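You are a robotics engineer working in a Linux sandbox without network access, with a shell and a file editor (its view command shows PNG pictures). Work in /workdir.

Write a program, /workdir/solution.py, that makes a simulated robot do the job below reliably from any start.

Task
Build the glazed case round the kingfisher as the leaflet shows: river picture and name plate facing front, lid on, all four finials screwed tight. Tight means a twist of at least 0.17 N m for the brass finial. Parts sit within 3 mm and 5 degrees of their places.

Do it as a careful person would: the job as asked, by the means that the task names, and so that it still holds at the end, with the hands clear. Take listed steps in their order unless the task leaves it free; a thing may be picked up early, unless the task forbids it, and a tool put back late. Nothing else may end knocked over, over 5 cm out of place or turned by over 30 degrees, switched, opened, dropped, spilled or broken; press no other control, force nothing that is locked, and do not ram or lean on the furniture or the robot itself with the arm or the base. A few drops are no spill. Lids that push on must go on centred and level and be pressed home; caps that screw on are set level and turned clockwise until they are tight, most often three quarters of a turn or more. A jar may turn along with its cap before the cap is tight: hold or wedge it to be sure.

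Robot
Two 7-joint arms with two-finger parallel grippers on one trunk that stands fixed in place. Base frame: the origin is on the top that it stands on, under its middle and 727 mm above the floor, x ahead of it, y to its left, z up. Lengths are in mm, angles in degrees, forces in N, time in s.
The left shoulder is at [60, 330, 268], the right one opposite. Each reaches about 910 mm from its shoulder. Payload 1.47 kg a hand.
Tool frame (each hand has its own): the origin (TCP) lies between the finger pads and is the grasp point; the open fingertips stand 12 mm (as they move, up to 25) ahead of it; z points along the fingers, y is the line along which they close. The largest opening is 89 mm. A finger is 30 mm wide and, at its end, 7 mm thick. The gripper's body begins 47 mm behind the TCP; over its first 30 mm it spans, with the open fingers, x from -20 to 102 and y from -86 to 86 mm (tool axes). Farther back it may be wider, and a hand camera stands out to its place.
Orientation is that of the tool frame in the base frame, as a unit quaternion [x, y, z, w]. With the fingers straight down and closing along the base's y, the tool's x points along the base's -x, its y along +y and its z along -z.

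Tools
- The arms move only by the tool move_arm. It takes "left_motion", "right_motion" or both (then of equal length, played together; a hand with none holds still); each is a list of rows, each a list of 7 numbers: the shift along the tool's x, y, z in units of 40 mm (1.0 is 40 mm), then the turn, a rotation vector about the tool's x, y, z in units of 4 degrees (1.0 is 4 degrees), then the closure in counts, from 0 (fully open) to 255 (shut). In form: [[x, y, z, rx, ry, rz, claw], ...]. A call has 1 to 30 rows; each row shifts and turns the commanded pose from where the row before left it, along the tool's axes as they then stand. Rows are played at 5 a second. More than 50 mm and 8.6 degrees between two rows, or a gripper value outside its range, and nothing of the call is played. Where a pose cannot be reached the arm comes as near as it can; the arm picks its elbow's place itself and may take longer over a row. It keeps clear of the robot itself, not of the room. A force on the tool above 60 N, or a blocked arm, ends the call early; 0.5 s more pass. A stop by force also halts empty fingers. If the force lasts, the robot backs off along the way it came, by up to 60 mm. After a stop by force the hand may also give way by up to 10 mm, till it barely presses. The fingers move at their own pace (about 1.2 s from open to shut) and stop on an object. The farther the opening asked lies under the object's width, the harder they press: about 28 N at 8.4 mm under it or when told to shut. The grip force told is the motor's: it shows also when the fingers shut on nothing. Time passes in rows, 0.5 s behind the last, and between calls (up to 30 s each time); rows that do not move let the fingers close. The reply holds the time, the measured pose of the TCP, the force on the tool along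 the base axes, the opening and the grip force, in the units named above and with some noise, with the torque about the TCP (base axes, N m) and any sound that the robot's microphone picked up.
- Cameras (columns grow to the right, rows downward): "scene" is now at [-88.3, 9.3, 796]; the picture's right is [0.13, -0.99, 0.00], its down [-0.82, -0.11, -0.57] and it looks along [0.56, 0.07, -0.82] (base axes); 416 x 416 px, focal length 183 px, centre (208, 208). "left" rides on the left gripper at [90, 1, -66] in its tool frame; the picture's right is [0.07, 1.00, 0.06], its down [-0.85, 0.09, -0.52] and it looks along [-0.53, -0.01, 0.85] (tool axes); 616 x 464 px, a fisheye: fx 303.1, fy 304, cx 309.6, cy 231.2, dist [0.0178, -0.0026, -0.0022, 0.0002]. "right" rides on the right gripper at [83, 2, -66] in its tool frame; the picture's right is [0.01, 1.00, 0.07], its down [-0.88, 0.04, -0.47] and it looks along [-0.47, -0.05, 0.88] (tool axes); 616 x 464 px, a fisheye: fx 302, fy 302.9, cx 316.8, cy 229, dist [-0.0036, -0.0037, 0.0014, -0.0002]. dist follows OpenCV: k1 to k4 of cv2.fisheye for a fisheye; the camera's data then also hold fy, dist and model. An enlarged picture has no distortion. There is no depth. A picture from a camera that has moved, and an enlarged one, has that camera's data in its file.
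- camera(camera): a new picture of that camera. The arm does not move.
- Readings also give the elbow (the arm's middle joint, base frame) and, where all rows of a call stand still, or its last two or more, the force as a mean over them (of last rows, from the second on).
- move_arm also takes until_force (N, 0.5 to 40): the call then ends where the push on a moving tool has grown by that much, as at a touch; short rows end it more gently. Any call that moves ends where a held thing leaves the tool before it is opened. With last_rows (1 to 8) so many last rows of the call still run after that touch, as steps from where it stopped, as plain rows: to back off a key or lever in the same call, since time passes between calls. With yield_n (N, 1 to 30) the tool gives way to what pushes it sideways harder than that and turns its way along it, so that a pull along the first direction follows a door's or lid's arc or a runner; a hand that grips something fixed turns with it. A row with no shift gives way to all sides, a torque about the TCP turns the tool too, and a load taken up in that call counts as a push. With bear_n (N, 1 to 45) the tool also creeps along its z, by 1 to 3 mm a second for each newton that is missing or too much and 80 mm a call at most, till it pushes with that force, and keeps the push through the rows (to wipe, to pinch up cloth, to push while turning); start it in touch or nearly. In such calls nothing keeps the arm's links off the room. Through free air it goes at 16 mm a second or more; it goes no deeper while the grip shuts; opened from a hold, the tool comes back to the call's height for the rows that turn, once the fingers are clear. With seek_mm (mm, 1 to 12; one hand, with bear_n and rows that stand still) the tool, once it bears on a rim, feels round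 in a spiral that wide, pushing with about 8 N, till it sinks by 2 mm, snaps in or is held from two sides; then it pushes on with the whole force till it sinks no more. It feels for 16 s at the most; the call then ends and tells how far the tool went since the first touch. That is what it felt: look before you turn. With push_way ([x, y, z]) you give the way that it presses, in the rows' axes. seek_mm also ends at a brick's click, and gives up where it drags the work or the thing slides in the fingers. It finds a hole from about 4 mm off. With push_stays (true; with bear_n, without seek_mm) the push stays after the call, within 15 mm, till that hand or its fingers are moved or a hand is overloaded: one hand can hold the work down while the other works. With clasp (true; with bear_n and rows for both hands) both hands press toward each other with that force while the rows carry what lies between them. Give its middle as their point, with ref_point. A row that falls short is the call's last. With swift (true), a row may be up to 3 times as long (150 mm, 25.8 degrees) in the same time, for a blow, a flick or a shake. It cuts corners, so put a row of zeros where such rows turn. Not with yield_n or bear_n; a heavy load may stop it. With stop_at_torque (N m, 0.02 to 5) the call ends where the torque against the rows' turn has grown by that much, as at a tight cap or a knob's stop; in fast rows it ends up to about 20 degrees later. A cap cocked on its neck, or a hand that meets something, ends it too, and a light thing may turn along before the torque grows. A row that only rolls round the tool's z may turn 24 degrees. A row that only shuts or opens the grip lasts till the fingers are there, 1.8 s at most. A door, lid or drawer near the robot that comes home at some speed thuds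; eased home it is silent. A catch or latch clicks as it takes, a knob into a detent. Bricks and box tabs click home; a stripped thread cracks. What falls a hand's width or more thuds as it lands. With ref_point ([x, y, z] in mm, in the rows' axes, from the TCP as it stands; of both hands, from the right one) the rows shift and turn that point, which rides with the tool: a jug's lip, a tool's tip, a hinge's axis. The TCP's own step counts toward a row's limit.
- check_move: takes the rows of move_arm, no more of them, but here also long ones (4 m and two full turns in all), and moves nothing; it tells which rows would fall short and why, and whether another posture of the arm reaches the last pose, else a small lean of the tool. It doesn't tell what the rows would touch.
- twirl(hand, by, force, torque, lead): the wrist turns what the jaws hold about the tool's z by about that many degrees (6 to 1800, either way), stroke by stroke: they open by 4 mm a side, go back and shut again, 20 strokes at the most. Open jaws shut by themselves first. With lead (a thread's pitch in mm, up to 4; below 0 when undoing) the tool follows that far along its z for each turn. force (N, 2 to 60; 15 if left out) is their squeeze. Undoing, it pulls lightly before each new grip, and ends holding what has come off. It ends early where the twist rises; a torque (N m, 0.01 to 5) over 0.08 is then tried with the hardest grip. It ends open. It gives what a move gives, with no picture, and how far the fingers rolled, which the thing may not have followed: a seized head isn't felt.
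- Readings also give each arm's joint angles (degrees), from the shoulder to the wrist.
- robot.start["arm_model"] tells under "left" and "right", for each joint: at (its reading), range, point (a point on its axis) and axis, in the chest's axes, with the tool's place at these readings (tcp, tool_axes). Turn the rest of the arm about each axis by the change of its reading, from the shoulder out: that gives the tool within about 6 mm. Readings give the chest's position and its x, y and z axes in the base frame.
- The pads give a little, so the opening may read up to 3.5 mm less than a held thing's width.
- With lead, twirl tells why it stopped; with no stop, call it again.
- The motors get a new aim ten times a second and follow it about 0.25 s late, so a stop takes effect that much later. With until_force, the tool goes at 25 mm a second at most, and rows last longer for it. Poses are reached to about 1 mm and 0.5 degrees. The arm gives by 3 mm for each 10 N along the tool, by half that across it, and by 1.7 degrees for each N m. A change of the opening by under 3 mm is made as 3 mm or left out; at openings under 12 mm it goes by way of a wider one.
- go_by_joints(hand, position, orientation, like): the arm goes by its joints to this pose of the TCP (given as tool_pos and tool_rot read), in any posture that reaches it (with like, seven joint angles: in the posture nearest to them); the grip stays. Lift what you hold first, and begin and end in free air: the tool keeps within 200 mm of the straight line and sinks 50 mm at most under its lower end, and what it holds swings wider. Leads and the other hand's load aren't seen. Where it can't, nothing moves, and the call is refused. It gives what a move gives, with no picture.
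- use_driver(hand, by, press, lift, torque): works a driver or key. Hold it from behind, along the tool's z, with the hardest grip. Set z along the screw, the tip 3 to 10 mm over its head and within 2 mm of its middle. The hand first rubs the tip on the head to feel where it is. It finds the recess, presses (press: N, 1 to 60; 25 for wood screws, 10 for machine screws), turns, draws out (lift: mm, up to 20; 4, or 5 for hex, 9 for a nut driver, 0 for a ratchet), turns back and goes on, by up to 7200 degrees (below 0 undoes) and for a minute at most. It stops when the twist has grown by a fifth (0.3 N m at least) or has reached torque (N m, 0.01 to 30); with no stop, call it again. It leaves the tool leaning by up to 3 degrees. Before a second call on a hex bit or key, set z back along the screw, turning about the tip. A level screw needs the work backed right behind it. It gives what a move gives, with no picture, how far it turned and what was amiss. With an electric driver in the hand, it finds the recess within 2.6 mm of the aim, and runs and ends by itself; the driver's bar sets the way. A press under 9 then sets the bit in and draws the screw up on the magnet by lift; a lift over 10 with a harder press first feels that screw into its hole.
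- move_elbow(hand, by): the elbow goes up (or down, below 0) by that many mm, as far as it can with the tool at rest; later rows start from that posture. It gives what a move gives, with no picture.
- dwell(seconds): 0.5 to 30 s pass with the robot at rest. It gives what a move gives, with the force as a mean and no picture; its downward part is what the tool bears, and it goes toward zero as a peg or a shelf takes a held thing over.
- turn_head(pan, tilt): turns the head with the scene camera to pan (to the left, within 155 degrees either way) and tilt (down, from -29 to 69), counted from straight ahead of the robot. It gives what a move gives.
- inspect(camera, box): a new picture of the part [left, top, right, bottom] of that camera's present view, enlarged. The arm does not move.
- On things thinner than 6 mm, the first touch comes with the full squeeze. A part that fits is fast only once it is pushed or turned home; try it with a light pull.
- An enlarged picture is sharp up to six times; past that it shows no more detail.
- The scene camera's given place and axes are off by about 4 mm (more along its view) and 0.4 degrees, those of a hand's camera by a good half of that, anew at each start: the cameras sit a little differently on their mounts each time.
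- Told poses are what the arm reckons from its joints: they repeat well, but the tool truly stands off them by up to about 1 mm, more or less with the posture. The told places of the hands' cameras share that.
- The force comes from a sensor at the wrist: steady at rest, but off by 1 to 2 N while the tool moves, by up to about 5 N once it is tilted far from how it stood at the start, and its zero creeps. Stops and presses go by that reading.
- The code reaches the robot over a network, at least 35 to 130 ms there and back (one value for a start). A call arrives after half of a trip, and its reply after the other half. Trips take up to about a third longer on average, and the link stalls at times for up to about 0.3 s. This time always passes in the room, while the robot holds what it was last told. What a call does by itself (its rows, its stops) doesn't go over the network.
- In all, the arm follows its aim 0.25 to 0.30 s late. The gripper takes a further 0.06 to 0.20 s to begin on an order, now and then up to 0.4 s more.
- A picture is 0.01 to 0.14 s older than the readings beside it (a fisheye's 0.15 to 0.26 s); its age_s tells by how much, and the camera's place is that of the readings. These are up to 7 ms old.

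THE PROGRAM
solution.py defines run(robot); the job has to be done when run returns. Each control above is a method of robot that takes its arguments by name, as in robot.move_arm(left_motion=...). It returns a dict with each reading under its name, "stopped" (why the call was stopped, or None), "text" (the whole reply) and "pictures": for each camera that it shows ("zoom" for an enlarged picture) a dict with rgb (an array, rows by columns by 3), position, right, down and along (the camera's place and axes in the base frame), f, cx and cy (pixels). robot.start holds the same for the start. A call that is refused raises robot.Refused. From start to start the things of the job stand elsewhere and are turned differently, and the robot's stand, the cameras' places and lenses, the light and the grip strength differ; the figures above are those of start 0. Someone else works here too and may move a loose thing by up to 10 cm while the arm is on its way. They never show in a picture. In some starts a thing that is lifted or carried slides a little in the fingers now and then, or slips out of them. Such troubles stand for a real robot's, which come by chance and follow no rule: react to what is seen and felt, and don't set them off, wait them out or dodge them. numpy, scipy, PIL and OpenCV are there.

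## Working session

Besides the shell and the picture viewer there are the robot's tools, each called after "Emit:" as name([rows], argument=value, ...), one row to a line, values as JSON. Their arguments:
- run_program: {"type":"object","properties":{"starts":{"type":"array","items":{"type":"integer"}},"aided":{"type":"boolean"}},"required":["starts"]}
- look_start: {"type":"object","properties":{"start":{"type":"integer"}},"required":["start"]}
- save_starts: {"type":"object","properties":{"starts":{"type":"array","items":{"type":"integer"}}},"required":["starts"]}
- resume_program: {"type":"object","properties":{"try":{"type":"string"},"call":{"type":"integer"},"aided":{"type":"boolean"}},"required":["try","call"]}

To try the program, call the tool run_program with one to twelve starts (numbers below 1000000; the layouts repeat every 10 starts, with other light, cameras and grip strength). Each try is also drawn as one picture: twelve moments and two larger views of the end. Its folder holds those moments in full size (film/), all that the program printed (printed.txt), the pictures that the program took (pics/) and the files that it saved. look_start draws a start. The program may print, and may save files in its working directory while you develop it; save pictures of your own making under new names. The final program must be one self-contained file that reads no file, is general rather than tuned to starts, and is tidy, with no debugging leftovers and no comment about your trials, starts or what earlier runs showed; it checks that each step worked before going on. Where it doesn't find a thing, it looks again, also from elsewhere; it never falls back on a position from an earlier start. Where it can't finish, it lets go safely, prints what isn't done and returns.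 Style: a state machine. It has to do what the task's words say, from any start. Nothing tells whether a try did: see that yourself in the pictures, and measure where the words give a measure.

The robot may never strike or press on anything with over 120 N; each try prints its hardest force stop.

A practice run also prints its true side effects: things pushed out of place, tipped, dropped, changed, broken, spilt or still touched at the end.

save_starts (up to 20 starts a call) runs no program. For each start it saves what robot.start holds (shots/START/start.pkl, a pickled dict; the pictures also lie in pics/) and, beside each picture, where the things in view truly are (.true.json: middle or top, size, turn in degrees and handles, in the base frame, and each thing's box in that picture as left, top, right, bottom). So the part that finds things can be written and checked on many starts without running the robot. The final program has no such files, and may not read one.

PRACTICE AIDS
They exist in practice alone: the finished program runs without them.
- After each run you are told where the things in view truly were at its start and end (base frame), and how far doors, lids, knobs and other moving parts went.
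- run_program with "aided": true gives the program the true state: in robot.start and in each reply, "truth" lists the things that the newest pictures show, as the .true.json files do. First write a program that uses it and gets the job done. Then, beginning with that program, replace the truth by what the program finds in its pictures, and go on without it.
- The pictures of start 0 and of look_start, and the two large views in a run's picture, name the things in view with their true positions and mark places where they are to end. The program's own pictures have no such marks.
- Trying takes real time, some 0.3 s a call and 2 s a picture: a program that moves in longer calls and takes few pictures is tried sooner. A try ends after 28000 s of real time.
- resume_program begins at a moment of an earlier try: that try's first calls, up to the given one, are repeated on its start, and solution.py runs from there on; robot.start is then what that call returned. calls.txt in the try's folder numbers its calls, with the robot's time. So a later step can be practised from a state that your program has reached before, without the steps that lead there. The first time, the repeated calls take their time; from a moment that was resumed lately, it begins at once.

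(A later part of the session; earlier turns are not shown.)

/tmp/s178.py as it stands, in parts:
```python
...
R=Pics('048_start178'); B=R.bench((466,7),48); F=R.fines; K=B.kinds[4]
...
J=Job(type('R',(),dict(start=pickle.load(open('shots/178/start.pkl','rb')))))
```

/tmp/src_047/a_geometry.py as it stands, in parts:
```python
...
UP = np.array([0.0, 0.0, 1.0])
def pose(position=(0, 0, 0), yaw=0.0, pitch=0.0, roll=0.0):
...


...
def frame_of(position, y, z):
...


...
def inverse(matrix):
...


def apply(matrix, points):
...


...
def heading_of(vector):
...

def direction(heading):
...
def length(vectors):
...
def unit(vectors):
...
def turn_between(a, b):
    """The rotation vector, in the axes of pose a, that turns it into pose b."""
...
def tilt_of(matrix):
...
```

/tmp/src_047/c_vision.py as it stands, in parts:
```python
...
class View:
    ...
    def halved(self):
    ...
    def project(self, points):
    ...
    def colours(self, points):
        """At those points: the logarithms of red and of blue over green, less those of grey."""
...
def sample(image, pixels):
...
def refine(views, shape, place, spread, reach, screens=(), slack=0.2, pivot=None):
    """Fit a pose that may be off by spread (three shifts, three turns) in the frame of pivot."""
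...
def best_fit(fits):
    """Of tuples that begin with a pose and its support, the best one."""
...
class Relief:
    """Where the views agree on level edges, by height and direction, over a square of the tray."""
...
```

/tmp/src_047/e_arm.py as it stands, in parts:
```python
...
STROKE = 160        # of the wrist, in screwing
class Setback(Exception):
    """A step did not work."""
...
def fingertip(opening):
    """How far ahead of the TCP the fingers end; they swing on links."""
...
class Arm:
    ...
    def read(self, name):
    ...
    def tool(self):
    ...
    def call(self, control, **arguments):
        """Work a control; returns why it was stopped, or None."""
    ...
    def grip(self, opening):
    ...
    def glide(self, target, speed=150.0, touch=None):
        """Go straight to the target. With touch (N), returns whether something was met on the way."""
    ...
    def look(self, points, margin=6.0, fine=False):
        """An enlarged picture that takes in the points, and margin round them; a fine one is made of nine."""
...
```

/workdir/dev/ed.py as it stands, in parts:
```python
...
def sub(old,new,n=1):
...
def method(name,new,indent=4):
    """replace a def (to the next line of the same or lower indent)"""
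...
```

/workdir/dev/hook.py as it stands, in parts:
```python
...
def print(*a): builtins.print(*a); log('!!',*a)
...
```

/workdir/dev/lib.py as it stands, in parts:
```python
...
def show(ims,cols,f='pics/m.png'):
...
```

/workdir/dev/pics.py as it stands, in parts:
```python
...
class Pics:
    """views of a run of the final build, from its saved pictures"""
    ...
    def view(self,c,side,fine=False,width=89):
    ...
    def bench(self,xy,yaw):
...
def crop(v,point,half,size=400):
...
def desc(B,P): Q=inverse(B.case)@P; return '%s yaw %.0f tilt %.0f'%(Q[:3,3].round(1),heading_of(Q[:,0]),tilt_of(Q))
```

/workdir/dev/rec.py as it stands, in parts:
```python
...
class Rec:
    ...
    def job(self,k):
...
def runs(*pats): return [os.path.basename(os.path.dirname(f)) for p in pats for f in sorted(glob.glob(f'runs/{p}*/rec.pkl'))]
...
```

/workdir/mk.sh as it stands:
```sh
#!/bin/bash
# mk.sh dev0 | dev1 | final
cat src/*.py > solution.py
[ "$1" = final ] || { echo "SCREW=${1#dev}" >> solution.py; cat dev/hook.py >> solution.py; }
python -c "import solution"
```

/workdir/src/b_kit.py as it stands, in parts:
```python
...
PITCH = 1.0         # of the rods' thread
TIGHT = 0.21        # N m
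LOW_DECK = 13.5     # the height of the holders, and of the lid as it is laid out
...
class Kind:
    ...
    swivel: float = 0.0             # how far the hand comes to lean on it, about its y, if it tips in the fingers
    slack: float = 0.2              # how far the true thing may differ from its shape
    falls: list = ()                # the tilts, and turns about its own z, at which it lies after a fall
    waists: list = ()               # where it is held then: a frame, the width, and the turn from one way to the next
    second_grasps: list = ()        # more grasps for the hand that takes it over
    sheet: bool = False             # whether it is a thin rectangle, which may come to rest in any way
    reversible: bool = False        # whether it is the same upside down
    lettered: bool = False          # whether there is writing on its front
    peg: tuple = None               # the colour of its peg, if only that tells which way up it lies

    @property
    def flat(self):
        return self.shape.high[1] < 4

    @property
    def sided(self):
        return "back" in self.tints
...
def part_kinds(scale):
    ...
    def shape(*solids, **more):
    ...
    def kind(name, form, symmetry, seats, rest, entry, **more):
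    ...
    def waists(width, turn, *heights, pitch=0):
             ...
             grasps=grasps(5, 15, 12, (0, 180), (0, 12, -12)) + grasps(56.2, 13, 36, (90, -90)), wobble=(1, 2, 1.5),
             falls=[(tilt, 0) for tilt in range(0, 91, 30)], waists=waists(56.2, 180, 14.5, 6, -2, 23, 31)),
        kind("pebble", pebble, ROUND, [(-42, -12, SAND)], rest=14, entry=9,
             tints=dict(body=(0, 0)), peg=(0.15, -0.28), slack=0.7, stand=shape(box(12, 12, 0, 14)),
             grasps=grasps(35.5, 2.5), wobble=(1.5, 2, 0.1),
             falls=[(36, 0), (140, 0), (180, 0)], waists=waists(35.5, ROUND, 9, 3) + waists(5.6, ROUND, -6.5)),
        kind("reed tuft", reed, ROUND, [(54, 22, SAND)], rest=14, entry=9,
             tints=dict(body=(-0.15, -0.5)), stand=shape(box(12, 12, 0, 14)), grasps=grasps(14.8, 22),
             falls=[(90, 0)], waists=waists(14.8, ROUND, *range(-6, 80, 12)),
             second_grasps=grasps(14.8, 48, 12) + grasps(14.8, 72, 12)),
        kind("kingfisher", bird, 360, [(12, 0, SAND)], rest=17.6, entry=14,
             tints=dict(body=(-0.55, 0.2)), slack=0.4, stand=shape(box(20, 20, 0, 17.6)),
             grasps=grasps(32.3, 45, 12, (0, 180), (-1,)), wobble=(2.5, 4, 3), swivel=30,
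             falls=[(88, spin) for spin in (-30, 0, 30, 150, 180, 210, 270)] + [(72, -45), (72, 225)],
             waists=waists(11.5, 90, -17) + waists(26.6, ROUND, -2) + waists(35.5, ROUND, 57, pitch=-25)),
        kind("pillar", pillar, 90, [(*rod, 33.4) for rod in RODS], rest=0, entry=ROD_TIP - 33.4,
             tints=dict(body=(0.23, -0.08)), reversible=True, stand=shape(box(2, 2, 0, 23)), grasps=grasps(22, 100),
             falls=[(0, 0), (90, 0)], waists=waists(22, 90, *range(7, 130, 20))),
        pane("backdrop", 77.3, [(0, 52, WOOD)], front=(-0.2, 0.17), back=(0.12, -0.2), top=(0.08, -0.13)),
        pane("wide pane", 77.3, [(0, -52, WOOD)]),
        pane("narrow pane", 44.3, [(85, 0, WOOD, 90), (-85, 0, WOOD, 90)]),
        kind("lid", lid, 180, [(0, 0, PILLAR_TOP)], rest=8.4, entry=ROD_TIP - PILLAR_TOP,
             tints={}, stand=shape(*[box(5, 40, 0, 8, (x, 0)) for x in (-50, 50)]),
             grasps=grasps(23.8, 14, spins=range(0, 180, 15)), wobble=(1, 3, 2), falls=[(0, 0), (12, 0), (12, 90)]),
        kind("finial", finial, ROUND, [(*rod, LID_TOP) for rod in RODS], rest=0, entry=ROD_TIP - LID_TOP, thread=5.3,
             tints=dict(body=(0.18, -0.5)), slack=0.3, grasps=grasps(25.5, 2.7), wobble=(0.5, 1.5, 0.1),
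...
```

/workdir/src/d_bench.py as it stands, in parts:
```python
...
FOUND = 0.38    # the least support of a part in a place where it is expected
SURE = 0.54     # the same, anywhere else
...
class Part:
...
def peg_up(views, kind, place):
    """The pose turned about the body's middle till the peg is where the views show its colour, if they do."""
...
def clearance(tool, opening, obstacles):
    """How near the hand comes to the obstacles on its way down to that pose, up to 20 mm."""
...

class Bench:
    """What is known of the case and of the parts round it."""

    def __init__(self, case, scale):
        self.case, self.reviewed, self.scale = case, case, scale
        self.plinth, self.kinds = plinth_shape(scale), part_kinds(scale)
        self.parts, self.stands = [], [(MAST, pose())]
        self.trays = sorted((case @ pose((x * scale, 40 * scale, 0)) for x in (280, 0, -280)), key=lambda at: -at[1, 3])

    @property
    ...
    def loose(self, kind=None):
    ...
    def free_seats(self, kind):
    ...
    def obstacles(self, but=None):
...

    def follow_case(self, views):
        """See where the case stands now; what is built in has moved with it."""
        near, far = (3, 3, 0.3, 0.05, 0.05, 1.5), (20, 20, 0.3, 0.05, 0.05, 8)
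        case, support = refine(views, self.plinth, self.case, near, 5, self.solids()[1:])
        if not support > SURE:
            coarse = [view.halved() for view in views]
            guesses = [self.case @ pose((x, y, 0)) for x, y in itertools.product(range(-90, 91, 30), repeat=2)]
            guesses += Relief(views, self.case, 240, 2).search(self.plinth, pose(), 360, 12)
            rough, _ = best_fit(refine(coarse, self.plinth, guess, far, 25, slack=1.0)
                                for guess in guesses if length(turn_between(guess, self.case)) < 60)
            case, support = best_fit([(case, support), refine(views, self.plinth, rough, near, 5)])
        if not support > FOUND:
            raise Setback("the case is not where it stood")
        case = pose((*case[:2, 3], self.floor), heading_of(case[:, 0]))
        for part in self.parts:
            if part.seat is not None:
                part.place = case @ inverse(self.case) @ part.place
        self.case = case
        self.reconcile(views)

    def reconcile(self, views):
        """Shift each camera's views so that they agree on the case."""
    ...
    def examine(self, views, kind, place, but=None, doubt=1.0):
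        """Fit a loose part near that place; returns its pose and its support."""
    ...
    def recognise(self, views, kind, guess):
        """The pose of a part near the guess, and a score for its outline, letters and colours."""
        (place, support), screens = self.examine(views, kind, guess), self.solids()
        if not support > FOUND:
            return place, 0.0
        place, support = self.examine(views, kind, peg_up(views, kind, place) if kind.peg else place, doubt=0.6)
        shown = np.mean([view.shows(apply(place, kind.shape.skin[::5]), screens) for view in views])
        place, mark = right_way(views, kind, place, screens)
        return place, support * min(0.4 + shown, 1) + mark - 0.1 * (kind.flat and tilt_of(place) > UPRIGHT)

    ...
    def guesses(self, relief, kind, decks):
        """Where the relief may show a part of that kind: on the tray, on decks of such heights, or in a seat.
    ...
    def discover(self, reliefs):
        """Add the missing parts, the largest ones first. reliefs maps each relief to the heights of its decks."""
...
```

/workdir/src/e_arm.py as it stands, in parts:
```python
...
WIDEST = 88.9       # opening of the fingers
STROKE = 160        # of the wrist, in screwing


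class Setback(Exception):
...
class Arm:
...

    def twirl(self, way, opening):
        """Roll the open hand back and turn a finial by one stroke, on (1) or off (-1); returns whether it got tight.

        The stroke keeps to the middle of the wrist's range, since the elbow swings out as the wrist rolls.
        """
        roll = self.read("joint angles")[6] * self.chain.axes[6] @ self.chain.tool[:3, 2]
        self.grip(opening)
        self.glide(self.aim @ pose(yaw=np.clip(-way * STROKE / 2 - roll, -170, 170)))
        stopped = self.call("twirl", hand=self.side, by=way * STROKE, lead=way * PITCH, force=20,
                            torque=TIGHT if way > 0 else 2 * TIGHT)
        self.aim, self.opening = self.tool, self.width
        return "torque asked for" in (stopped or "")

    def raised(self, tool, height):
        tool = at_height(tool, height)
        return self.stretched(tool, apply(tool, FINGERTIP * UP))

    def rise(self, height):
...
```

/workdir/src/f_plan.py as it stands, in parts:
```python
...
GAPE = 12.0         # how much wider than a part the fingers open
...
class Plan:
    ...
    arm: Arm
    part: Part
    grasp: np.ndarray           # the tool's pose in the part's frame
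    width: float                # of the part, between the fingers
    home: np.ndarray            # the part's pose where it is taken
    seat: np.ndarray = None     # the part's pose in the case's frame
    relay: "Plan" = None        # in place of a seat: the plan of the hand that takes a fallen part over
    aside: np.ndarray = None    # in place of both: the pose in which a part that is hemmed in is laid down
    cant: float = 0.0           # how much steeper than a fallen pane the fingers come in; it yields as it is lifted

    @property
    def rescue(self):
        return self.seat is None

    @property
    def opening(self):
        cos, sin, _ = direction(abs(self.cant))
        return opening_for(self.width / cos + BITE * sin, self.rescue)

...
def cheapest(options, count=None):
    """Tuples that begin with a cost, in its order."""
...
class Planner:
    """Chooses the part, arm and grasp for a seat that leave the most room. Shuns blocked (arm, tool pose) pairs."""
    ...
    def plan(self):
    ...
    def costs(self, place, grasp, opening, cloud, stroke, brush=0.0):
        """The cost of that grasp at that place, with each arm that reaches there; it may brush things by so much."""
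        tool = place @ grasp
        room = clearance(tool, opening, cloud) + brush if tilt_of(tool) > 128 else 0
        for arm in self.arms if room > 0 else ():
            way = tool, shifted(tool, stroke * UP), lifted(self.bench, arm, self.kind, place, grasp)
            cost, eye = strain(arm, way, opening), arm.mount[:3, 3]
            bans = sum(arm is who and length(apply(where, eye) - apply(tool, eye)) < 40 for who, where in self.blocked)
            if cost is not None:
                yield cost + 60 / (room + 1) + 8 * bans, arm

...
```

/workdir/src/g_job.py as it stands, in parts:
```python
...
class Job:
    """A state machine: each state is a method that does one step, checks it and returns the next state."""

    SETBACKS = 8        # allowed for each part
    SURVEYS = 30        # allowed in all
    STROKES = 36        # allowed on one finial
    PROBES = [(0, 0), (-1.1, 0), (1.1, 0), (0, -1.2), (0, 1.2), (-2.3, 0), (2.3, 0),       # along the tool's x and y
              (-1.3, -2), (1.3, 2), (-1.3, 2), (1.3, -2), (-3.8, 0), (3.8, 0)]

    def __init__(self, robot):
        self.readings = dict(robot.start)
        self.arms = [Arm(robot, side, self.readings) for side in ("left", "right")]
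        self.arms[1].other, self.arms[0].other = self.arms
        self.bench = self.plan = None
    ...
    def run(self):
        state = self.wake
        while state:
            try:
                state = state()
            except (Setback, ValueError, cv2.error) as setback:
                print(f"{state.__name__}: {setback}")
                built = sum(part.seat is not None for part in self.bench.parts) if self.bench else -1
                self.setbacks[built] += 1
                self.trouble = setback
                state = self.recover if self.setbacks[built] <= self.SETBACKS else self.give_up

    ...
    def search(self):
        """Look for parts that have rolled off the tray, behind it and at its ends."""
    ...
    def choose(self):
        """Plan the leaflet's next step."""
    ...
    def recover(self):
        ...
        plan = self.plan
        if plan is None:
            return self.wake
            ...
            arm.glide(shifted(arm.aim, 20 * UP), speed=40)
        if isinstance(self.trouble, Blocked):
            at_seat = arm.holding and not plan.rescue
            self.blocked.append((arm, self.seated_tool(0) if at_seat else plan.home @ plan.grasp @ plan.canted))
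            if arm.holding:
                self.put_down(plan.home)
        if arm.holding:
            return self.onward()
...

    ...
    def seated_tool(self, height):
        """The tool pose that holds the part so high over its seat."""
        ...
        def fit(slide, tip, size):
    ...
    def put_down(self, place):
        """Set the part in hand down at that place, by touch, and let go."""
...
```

```bash
cd /workdir && cat > /tmp/e.py <<'E'
exec(open('dev/ed.py').read())
sub('''falls=[(0, 0), (90, 0)], waists=waists(22, 90, *range(7, 130, 20))),''','''falls=[(tilt, 0) for tilt in range(0, 91, 10)], waists=waists(22, 90, *range(7, 130, 20))),''')
sub('''falls=[(90, 0)], waists=waists(14.8''','''falls=[(tilt, 0) for tilt in range(30, 91, 20)], waists=waists(14.8''')
E
python /tmp/e.py; cat > /tmp/a.py <<'E'
exec(open('/tmp/s178.py').read())
V=[R.view(c,'right',True,30) for c in F[24:28]]; rel=Relief(V,B.trays[2],220)
t=time.time(); B.discover({rel:(0,LOW_DECK)}); print(time.time()-t)
for p in B.loose(): 
    if p.kind.name=='backdrop': p.place,_=B.examine(V,p.kind,p.place,p,.5)
    print(p.kind.name,desc(B,p.place))
part=B.loose(K)[0]; PL=Planner(B,J.arms,K,B.free_seats(K)[0],[])
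for way in (PL.direct,PL.relayed,PL.aside):
    t=time.time(); O=cheapest(way(part)); print(way.__name__,len(O),round(time.time()-t))
    for c,p in O[:3]: print('  ',round(c,1),p.arm.side,desc(B,p.home@p.grasp),p.grasp[:3,3],'room',clearance(p.home@p.grasp,p.opening,PL.clouds[part]))
E
python /tmp/a.py
```

```text
048_start178 2297 2297
18.982222318649292
lid [249.1 119.8   7.4] yaw 180 tilt 0
backdrop [-193.6   82.2    3.2] yaw 0 tilt 5
wide pane [-231.1  151.5    4.2] yaw -0 tilt 3
narrow pane [-337.2   82.4    4.6] yaw 0 tilt 3
narrow pane [-336.8    8.6    4.8] yaw -0 tilt 3
finial [272.3  -5.1  -0.3] yaw 8 tilt 0
finial [226.1  16.3  -0.2] yaw 7 tilt 0
finial [321.1  -5.3  -0.4] yaw 8 tilt 0
finial [152.8  -6.6  -0.5] yaw 9 tilt 0
pillar [-129.3   49.3    1.6] yaw -178 tilt 15
direct 10 0
   34.4 right [-126.1   79.6  117.2] yaw -4 tilt 152 [  4.48   0.   119.44] room 1.1158604231414415
   35.3 right [-129.8   79.2  116.4] yaw 5 tilt 161 [  0.78   0.   118.63] room 0.9397499206710336
   36.8 right [-130.6   78.7  114.6] yaw 2 tilt 165 [  0.     0.   116.72] room 0.7636394182007393
relayed 22 5
   31.0 right [-128.    83.3  131.7] yaw -0 tilt 163 [ 2.77  0.   -9.99] room 1.6176454534204936
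   31.4 right [-130.8   83.2  132. ] yaw 2 tilt 165 [  0.02   0.   -10.21] room 1.4415349509500857
   31.6 right [-128.    83.3  131.7] yaw -0 tilt 163 [ 2.77  0.   -9.99] room 1.6176454534204936
aside 62 1
   10.1 left [-130.8   83.2  132. ] yaw -178 tilt 165 [ -0.02   0.   134.7 ] room 1.4415349509500857
   10.2 right [-130.8   83.2  132. ] yaw 2 tilt 165 [ -0.02   0.   134.7 ] room 1.4415349509500857
   10.4 right [-130.8   83.2  132. ] yaw 2 tilt 165 [ -0.02   0.   134.7 ] room 1.4415349509500857
```

```bash
cd /workdir && cat > /tmp/e.py <<'E'
exec(open('dev/ed.py').read())
sub('''class Bench:
''','''def nips(tool, opening, obstacles):
    """Whether the fingers would catch one of the obstacles as they shut on a part."""
    x, y, z = apply(inverse(tool), obstacles[length(obstacles - tool[:3, 3]) < 60]).T
    inside = opening / 2 - np.abs(y)
    return ((np.abs(x) < 15) & (inside > 0) & (inside < GAPE / 2) & (z < fingertip(opening))).any()


class Bench:
''')
sub('''        for arm in self.arms if room > 0 else ():''','''        for arm in self.arms if room > 0 and not nips(tool, opening, cloud) else ():''')
E
python /tmp/e.py; python /tmp/a.py | tail -12
```

```text
finial [321.1  -5.3  -0.4] yaw 8 tilt 0
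finial [152.8  -6.6  -0.5] yaw 9 tilt 0
pillar [-129.3   49.3    1.6] yaw -178 tilt 15
direct 0 0
relayed 6 2
   35.8 right [-130.2   69.5   96.8] yaw -88 tilt 180 [-0.    4.43 27.24] room 1.0927940772024052
   36.6 left [-130.2   69.5   96.8] yaw -88 tilt 180 [-0.    4.43 27.24] room 1.0927940772024052
   36.8 right [-130.2   69.5   96.8] yaw -88 tilt 180 [-0.    4.43 27.24] room 1.0927940772024052
aside 64 1
   11.1 right [-130.2   69.5   96.8] yaw -88 tilt 180 [ 0.    4.43 97.25] room 1.0927940772024336
   11.1 left [-130.2   69.5   96.8] yaw -88 tilt 180 [ 0.    4.43 97.25] room 1.0927940772024336
   11.2 right [-130.2   69.5   96.8] yaw 92 tilt 180 [ 0.    4.43 97.25] room 1.0927940772024258
```

```bash
cd /workdir && cat > /tmp/s181.py <<'E'
exec(open('dev/pics.py').read())
R=Pics('048_start181'); B=R.bench((451,-5),37); F=R.fines; K=B.kinds[1]
E
cat > /tmp/a.py <<'E'
exec(open('/tmp/s181.py').read())
ims=[]
for cs,side in((F[16:20],'right'),(F[28:32],'left')):
    V=[R.view(c,side,True,30) for c in cs]; rel=Relief(V,B.trays[1],220)
    fits=sorted([B.recognise(V,K,g) for g in B.guesses(rel,K,(0,B.deck))],key=lambda f:-f[1])
    for P,s in fits[:5]: print(desc(B,P),apply(P,.42*UP*K.shape.high),P[:3,2],round(s,2))
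    print()
    ims+=[crop(v,apply(fits[0][0],K.shape.middle),25,300) for v in V]
show(ims,4)
E
python /tmp/a.py; grep -l "pebble" runs/*/printed.txt | xargs grep -c pebble | tr '\n' ' '; grep -h "'peb'" runs/*/log.txt | grep -o "('peb'[^)]*)" | awk -F, '$5+0>8' | sort | uniq -c; grep -l "pebble.*RELAY" runs/*/log.txt
```

```text
048_start181 379 379
[ -5.7 103.1  19.5] yaw 151 tilt 167 [378.81  79.15  14.06] [-0.16 -0.16 -0.97] 0.58
[ -5.9 105.6  19.3] yaw -9 tilt 157 [378.99  79.08  14.38] [ 0.05 -0.39 -0.92] 0.53
[-9.7 99.5  8.9] yaw 151 tilt 49 [377.55  81.68  17.8 ] [-0.18  0.73  0.66] 0.53
[160.2  -8.4  12.4] yaw -97 tilt 126 [577.29  97.52  10.4 ] [-0.29  0.76 -0.58] 0.42
[ -5.9 107.   12.1] yaw -0 tilt 0 [377.68  83.64  23.93] [-0.  0.  1.] 0.4

[-18.8 103.3   8.2] yaw 13 tilt 40 [373.82  69.28  18.01] [ 0.48 -0.42  0.77] 0.69
[-16.9  99.2  19.5] yaw -71 tilt 175 [372.95  70.26  13.91] [-0.07 -0.06 -1.  ] 0.65
[-17.   99.2  19.4] yaw -71 tilt 174 [372.9   70.24  13.8 ] [-0.07 -0.06 -1.  ] 0.65
[-18.8 102.3  20.1] yaw -7 tilt 156 [372.97  69.74  15.21] [ 0.31 -0.27 -0.91] 0.63
[-17.9  97.   12.3] yaw 0 tilt 0 [374.06  68.43  24.08] [-0.  0.  1.] 0.58

runs/003_start1/printed.txt:1 runs/008_start7/printed.txt:3 runs/012_start30/printed.txt:1 runs/012_start31/printed.txt:1 runs/012_start39/printed.txt:1 runs/018_start42/printed.txt:4 runs/019_start46/printed.txt:7 runs/019_start52/printed.txt:1 runs/023_start46/printed.txt:5 runs/023_start58/printed.txt:6 runs/023_start60/printed.txt:3 runs/023_start7/printed.txt:5 runs/029_start107/printed.txt:3 runs/048_start181/printed.txt:9       1 ('peb', -1, 133, 7, 40)
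      1 ('peb', -1, 133, 7, 43)
      1 ('peb', -36, 6, 43, 36)
      2 ('peb', 0, 134, 8, 38)
      1 ('peb', 289, 39, 19, 132)
      1 ('peb', 289, 50, 9, 52)
      1 ('peb', 289, 50, 9, 54)
      1 ('peb', 292, 39, 19, 132)
      1 ('peb', 292, 39, 19, 134)
      1 ('peb', 329, 13, 8, 33)
      1 ('peb', 329, 13, 8, 34)
      1 ('peb', 329, 13, 8, 36)
      1 ('peb', 329, 14, 8, 29)
      1 ('peb', 329, 14, 8, 32)
      1 ('peb', 329, 14, 8, 33)
      1 ('peb', 329, 14, 8, 34)
      1 ('peb', 329, 14, 9, 28)
      2 ('peb', 329, 15, 8, 30)
      1 ('peb', 330, 14, 7, 32)
      1 ('peb', 330, 14, 8, 29)
      1 ('peb', 330, 14, 8, 31)
      1 ('peb', 330, 15, 4, 26)
      1 ('peb', 331, 15, 4, 23)
      1 ('peb', 331, 16, 4, 20)
      1 ('peb', 340, 75, 33, 136)
      1 ('peb', 363, 5, 4, 22)
      1 ('peb', 363, 6, 4, 20)
runs/024_start46/log.txt
```

View /workdir/pics/m.png

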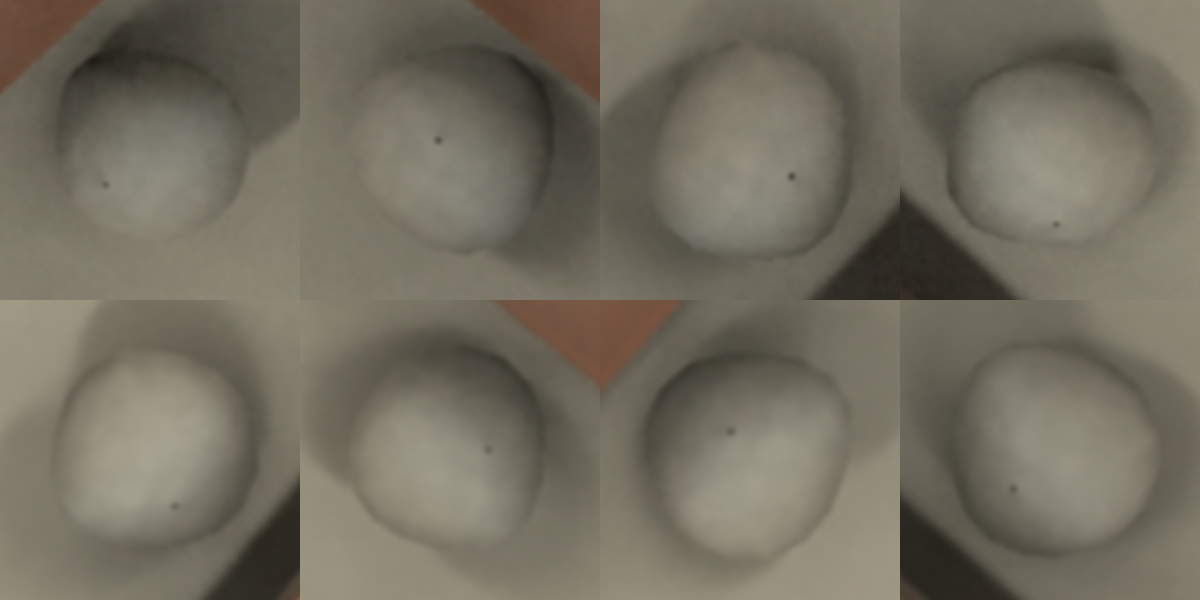

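```bash
cd /workdir && cat > /tmp/spot.py <<'E'
def specks(view, points, radius=1.3):
    """How much darker than all round them those points look."""
    ring = np.array([direction(a) for a in range(0, 360, 45)]) @ view.camera[:3, :3].T
    levels = sample(view.image, view.project(points[:, None] + np.r_[0.2 * ring, radius * ring])).mean(2) + 0.01
    return 1 - levels[:, :8].mean(1) / levels[:, 8:].min(1)
E
cat > /tmp/a.py <<'E'
exec(open('/tmp/s181.py').read()); exec(open('/tmp/spot.py').read())
for cs,side,m in((F[16:20],'right',(377.5,81.7,17.8)),(F[28:32],'left',(373.8,69.3,18))):
    V=[R.view(c,side,True,30) for c in cs]
    P=np.array(list(itertools.product(np.arange(-14,14,.4),np.arange(-14,14,.4),np.arange(3,15,.6))))+m
    S=np.array([np.concatenate([specks(v,p) for p in np.array_split(P,8)]) for v in V]); k=S.mean(0).argmax(); print(P[k],S[:,k],unit(P[k]-m),length(P[k]-m), np.sort(S.mean(0)[length(P-P[k])>5])[-1])
for c in(527,530,540): T=R.view(c,'left').camera@inverse(R.mount['left']); print(c,T[:3,3],'x',T[:3,0],'z',T[:3,2])
V=[R.view(540,'left',width=33),R.view(543,'right')]
m=apply(T,(0,0,14)); P=np.array(list(itertools.product(np.arange(-14,14,.3),np.arange(-14,14,.3),[0])))@V[0].camera[:3,:3].T+m
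S=specks(V[0],P); k=S.argmax(); print(S[k],apply(inverse(T),P[k]),np.sort(S[length(P-P[k])>3])[-1])
show([crop(v,m,40,500) for v in V],2)
E
python /tmp/a.py
```

```text
048_start181 379 379
[387.5  78.1  28. ] [0.1  0.14 0.2  0.01] [ 0.68 -0.24  0.69] 14.730919862656233 0.04367864
[375.8  62.9  27.6] [0.09 0.05 0.12 0.06] [ 0.17 -0.55  0.82] 11.709824934643555 -0.0023970008
527 [351.97  55.83 290.31] x [ 0.65 -0.67  0.36] z [ 0.32 -0.19 -0.93]
530 [351.75  55.19  72.38] x [ 0.65 -0.67  0.36] z [ 0.33 -0.18 -0.93]
540 [438.25 -36.87 287.83] x [ 0.73  0.58 -0.36] z [-0.24 -0.27 -0.93]
0.53779364 [  6.75 -12.06  18.  ] 0.32343405
```

View /workdir/pics/m.png

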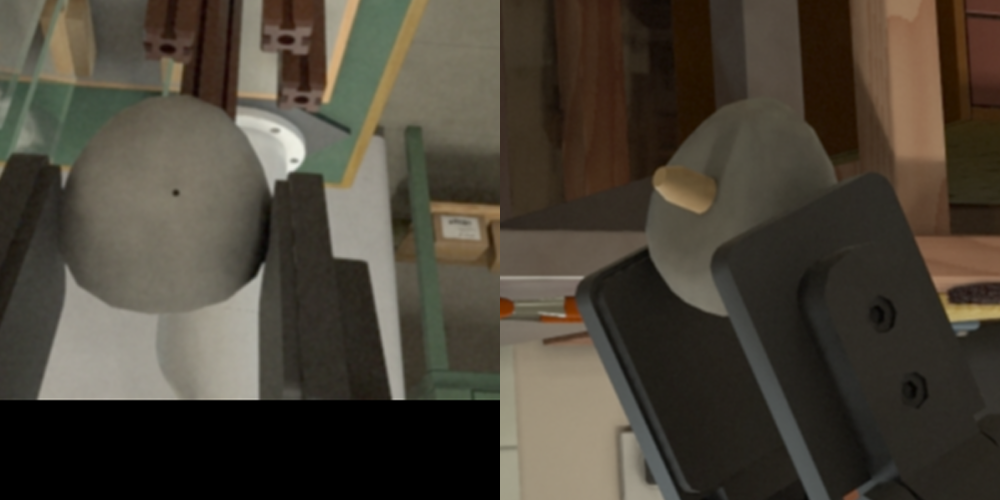

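```bash
cd /workdir && cat > /tmp/e.py <<'E'
exec(open('dev/ed.py').read())
method('peg_up','''
def speck_near(views, middle):
    """Points round the middle at which two views agree on a small dark spot."""
    steps, ring, rays = np.arange(-15, 15, 0.3), cv2.circle(np.zeros((9, 9), np.uint8), (4, 4), 4, 1), []
    for view in views:
        grid = middle + np.dstack(np.meshgrid(steps, steps, [0])) @ view.camera[:3, :3].T
        levels = sample(view.image, view.project(grid)).mean(2) + 0.01
        levels /= cv2.erode(levels, ring)
        if levels.min() < 0.96:
            rays.append((view.eye, unit(grid.reshape(-1, 3)[levels.argmin()] - view.eye)))
    for (eye, ray), (other_eye, other_ray) in itertools.combinations(rays, 2):
        distance, _, miss = np.linalg.pinv(np.c_[ray, other_ray, unit(np.cross(ray, other_ray))]) @ (other_eye - eye)
        if abs(miss) < 1.2:
            yield eye + distance * ray


def by_marks(views, kind, place):
    """A fallen pebble's pose, turned about its middle till its dimple or its peg is where the views show it."""
    inner = 0.42 * UP * kind.shape.high
    middle = apply(place, inner)
    for top in speck_near(views, middle):
        axis = unit(top - middle)
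        if 8 < length(top - middle) < 18 and 0 < axis[2] < 0.95:
            return frame_of(top, unit(np.cross(axis, UP)), axis) @ pose(-UP * kind.shape.high)
    ways = [pose(middle, yaw, tilt) @ pose(-inner) for tilt in range(100, 181, 5) for yaw in range(0, 360, 10)]
    pegs = np.array([apply(way, 0.6 * UP * kind.shape.low) for way in ways])
    misses = np.mean([np.minimum(length(view.colours(pegs) - kind.peg), 0.3) for view in views], axis=0)
    return ways[misses.argmin()] if misses.min() < 0.14 else place
''',0)
sub('peg_up(views, kind, place) if kind.peg','by_marks(views, kind, place) if kind.peg')
sub('''# the colour of its peg, if only that tells which way up it lies''','''# the colour of its peg, if its outline hardly tells which way up it lies''')
method('follow_case','''
    def fit_case(self, views, guess, spread, reach, slack=0.2):
        """The case's pose near the guess, and its support."""
        motion = guess @ inverse(self.case)
        screens = [(part.kind.shape, part.place if part.seat is None else motion @ part.place) for part in self.parts]
        return refine(views, self.plinth, guess, spread, reach, screens + self.stands, slack)

    def follow_case(self, views):
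        """See where the case stands now; what is built in has moved with it."""
        near, far = (3, 3, 0.3, 0.05, 0.05, 1.5), (20, 20, 0.3, 0.05, 0.05, 8)
        case, support = self.fit_case(views, self.case, near, 5)
        if not support > SURE:
            coarse = [view.halved() for view in views]
            guesses = [self.case @ pose((x, y, 0)) for x, y in itertools.product(range(-90, 91, 30), repeat=2)]
            guesses += [self.case @ pose(yaw=yaw) for yaw in (-24, -16, -8, 8, 16, 24)]
            guesses += Relief(views, self.case, 240, 2).search(self.plinth, pose(), 360, 12)
            fits = [self.fit_case(coarse, guess, far, 25, 1.0)
                    for guess in guesses if length(turn_between(guess, self.case)) < 60]
            fits = sorted(fits, key=lambda fit: -np.nan_to_num(fit[1]))[:6]
            case, support = best_fit([(case, support)] + [self.fit_case(views, rough, near, 5) for rough, _ in fits])
        if not support > FOUND:
            raise Setback("the case is not where it stood")
        case = pose((*case[:2, 3], self.floor), heading_of(case[:, 0]))
        for part in self.parts:
            if part.seat is not None:
                part.place = case @ inverse(self.case) @ part.place
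        self.case = case
        self.reconcile(views)
''')
E
python /tmp/e.py; cat > /tmp/a.py <<'E'
exec(open('/tmp/s181.py').read())
for cs,side,t in((F[0:4],'left',0),(F[16:20],'right',1),(F[28:32],'left',1)):
    V=[R.view(c,side,True,30) for c in cs]; rel=Relief(V,B.trays[t],220)
    fits=sorted([B.recognise(V,K,g) for g in B.guesses(rel,K,(0,B.deck)[:2*t])],key=lambda f:-f[1])
    for P,s in fits[:5]: print(desc(B,P),apply(P,.42*UP*K.shape.high),P[:3,2],round(s,2))
    print()
R=Pics('048_start179'); F=R.fines
for V in (lambda:[R.view(921,'left',width=35),R.view(922,'right'),R.view(923,'right')],lambda:[R.view(c,'right',True,35) for c in F[16:20]],lambda:[R.view(c,'left',True,35) for c in F[28:32]]):
    B=R.bench((538,124),76); C0=B.case; B.case=C0@pose((1.4,3,0),1); B.parts=[Part(k,B.case@s,s) for k in B.kinds[:-1] for s in k.seats]
    V=V(); t=time.time(); B.follow_case(V); print(desc(B,C0),time.time()-t,B.fit_case(V,B.case,[.1]*6,1.9)[1])
E
python /tmp/a.py
```

```text
048_start181 379 379
[335.  -66.7  13.1] yaw 7 tilt 0 [754.77 149.11  24.98] [0.01 0.   1.  ] 0.87
[282.4 -10.3  31.7] yaw 73 tilt 161 [679.57 159.89  26.54] [ 0.09 -0.31 -0.95] 0.34
[196.  -60.7  23.2] yaw 83 tilt 109 [644.04  63.42  23.38] [ 0.47 -0.81 -0.33] 0.0
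[335.8   4.3  32.1] yaw 143 tilt 167 [714.81 206.16  26.69] [ 0.23 -0.02 -0.97] -0.05
[208.1   2.3  30. ] yaw 3 tilt 173 [611.  127.5  24.4] [-0.09 -0.07 -0.99] -0.13

[-10.6 104.7   7.1] yaw 137 tilt 35 [380.29  78.77  17.39] [ 0.57 -0.02  0.82] 0.74
[-10.7 104.7   7.2] yaw 138 tilt 35 [380.3   78.77  17.41] [ 0.57 -0.02  0.82] 0.73
[-10.9 105.6   7.8] yaw 125 tilt 39 [380.03  78.94  17.72] [ 0.62 -0.07  0.78] 0.72
[ -7.7 111.2  17.7] yaw 117 tilt 71 [381.19  82.35  23.68] [ 0.85 -0.41  0.33] 0.49
[163.6  -3.4  21.8] yaw 12 tilt 158 [576.94  94.96  16.78] [-0.3  -0.22 -0.93] 0.38

[-16.8 102.7   6.9] yaw 74 tilt 31 [373.14  69.3   17.45] [ 0.18 -0.49  0.85] 0.75
[-16.8 102.7   6.7] yaw 74 tilt 31 [373.11  69.32  17.26] [ 0.18 -0.49  0.85] 0.75
[-16.9 102.7   7.2] yaw 76 tilt 31 [373.12  69.27  17.72] [ 0.18 -0.49  0.85] 0.75
[-16.6 102.7   7.5] yaw 70 tilt 32 [373.19  69.29  17.94] [ 0.17 -0.51  0.85] 0.75
[-17.9  97.   12.3] yaw 0 tilt 0 [374.06  68.43  24.08] [-0.  0.  1.] 0.58

048_start179 1234 1234
[ 10.8 -16.7   0. ] yaw 8 tilt 0 6.52448582649231 0.6312036379939758
[ 10.9 -16.1   0. ] yaw 8 tilt 0 11.506133794784546 0.550728812486287
[ 10.9 -16.3   0. ] yaw 8 tilt 0 11.006517171859741 0.6054149176302032
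```

```bash
cd /workdir && cat > /tmp/e.py <<'E'
exec(open('dev/ed.py').read())
method('twirl','''
    def twirl(self, way, opening):
        """Roll the open hand back and turn a finial by one stroke, on (1) or off (-1); returns whether it got tight.

        The stroke keeps to the middle of the wrist's range, since the elbow swings out as the wrist rolls.
        """
        roll = self.read("joint angles")[6] * self.chain.axes[6] @ self.chain.tool[:3, 2]
        self.grip(opening)
        self.glide(self.aim @ pose(yaw=np.clip(RUN_UP * (way > 0) - way * STROKE / 2 - roll, -170, 170)))
        if way > 0:
            self.grip(0)
            self.glide(self.aim @ pose(yaw=-RUN_UP))
        stopped = self.call("twirl", hand=self.side, by=way * STROKE, lead=way * PITCH, force=20,
                            torque=TIGHT if way > 0 else 2 * TIGHT)
        self.aim, self.opening = self.tool, self.width
        return "torque asked for" in (stopped or "")
''')
sub('''STROKE = 160        # of the wrist, in screwing
''','''STROKE = 160        # of the wrist, in screwing
RUN_UP = 30         # a finial is eased back so far before a stroke, since only a twist that rises is felt
''')
sub('STROKES = 36 ','STROKES = 45 ')
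sub('''    SETBACKS = 8        # allowed for each part
''','''    SETBACKS = 12       # allowed for each part; a search in vain counts twice
    TRIES = 3           # with one grip, before the part is put down and taken anew
''')
sub('self.setbacks[built] += 1\n','self.setbacks[built] += 1 + isinstance(setback, Lost)\n')
sub('''it yields as it is lifted
''','''it yields as it is lifted
    setbacks: int = 0
''')
sub('''        if isinstance(self.trouble, Blocked):
            at_seat = arm.holding and not plan.rescue
            self.blocked.append((arm, self.seated_tool(0) if at_seat else plan.home @ plan.grasp @ plan.canted))
            if arm.holding:
                self.put_down(plan.home)
''','''        plan.setbacks += 1
        if blocked := isinstance(self.trouble, Blocked):
            at_seat = arm.holding and not plan.rescue
            self.blocked.append((arm, self.seated_tool(0) if at_seat else plan.home @ plan.grasp @ plan.canted))
        if arm.holding and (blocked or plan.setbacks >= self.TRIES and not plan.part.kind.sheet):
            self.put_down(plan.home)
''')
E
python /tmp/e.py; cat dev/plan_test.py | head -30; cat > /tmp/b.py <<'E'
exec(open('dev/rec.py').read())
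n=0
for r in runs('038','039','043','045','046','047'):
    R=Rec(r)
    for k,S in enumerate(R.snaps):
        if S['state'] in('insert',) and S['plan']:
            J=R.job(k); p=J.plan; cloud=J.bench.obstacles(p.part); n+=1
            for nm,P in(('home',p.home),('seat',J.bench.case@p.seat)):
                if nips(P@p.grasp,p.opening,cloud): print(r,p.part.kind.name,nm)
print(n)
E
time python /tmp/b.py
```

```text
exec(open('dev/rec.py').read())
for n in runs(*sys.argv[1:]):
    R=Rec(n); J=R.job(0); B=J.bench; ps=B.parts; B.parts=[]; B.stands=[(MAST,pose())]; B.find_leaflet([R.view(i) for i in ids_of(R,"survey")[:4]]); print(n)
    for p in ps: B.add(p)
    while True:
        try:
            if J.choose()!=J.approach: break
        except Setback as e: print('FAIL %s'%e); break
        p=J.plan; a=p.arm; a.aim=shifted(p.home@p.grasp,25*UP); t0=time.time(); w=low_way(B,p); t0=time.time()-t0; C=B.obstacles(p.part); S=p.part.kind.shape
        W=[a.aim]+w; room=min([min(clearance(T,p.width,C),S.gap(apply(p.grasp@inverse(T),C)).min()) for A,Z in zip(W,W[1:]) if length((A-Z)[:2,3])>1 for T in np.linspace(A,Z,15)],default=99)
        print(' %-4s %s%2.0f'%(p.part.kind.name[:3],a.side[0],180-tilt_of(p.grasp)),*['(%.0f %.0f %.0f)'%(*(inverse(B.case)@T@inverse(p.grasp))[:2,3],apply(inverse(B.case)@T@inverse(p.grasp),S.corners)[:,2].min()) for T in W],'>',p.seat[:2,3].round(),'room %.0f %.1fs'%(room,t0),flush=True)
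        p.part.seat=p.seat; p.part.place=B.case@p.seat
039_start133 finial home
046_start155 name plate home
800
real	0m42.890s
user	0m41.912s
sys	0m1.011s
```

```bash
cd /workdir && cat > /tmp/b.py <<'E'
exec(open('dev/rec.py').read())
_n=nips
for r in runs('029','038','039','043','045','046','047'):
    R=Rec(r)
    for k,S in enumerate(R.snaps):
        if S['state']=='choose' and k and R.snaps[k-1]['state']=='recover':
            out=[]
            for nips in (lambda *a:False,_n):
                J=R.job(k)
                try: 
                    if J.choose()!=J.approach: break
                except Setback as e: out.append(str(e)); continue
                p=J.plan; out.append('%s %s %s tilt %.0f room %.1f'%(p.part.kind.name,'relay' if p.relay else 'aside' if p.rescue else 'direct',p.grasp[:3,3].round(),tilt_of(p.home),clearance(p.home@p.grasp@p.canted,p.opening,J.bench.obstacles(p.part))))
            if out: print(r,k,'same' if out[0]==out[1] else out,flush=True)
E
time timeout 570 python /tmp/b.py | awk '{if($3=="same")n++; else print}END{print n,"same"}'
```

```text
48 same
real	9m30.012s
user	12m16.298s
sys	0m2.584s
```

```bash
cd /workdir && sed -i "s/runs('029','038','039','043','045','046','047')/runs('046_start155')/" /tmp/b.py && timeout 200 python /tmp/b.py; ./mk.sh final; python dev/unused.py; awk 'length>120' solution.py; rm -rf /tmp/src_051; cp -r src /tmp/src_051; df -h /workdir | tail -1
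```

```text
046_start155 3 same
046_start155 8 same
046_start155 36 same
fn run
/dev/vda        252G   21G   61G  25% /
```

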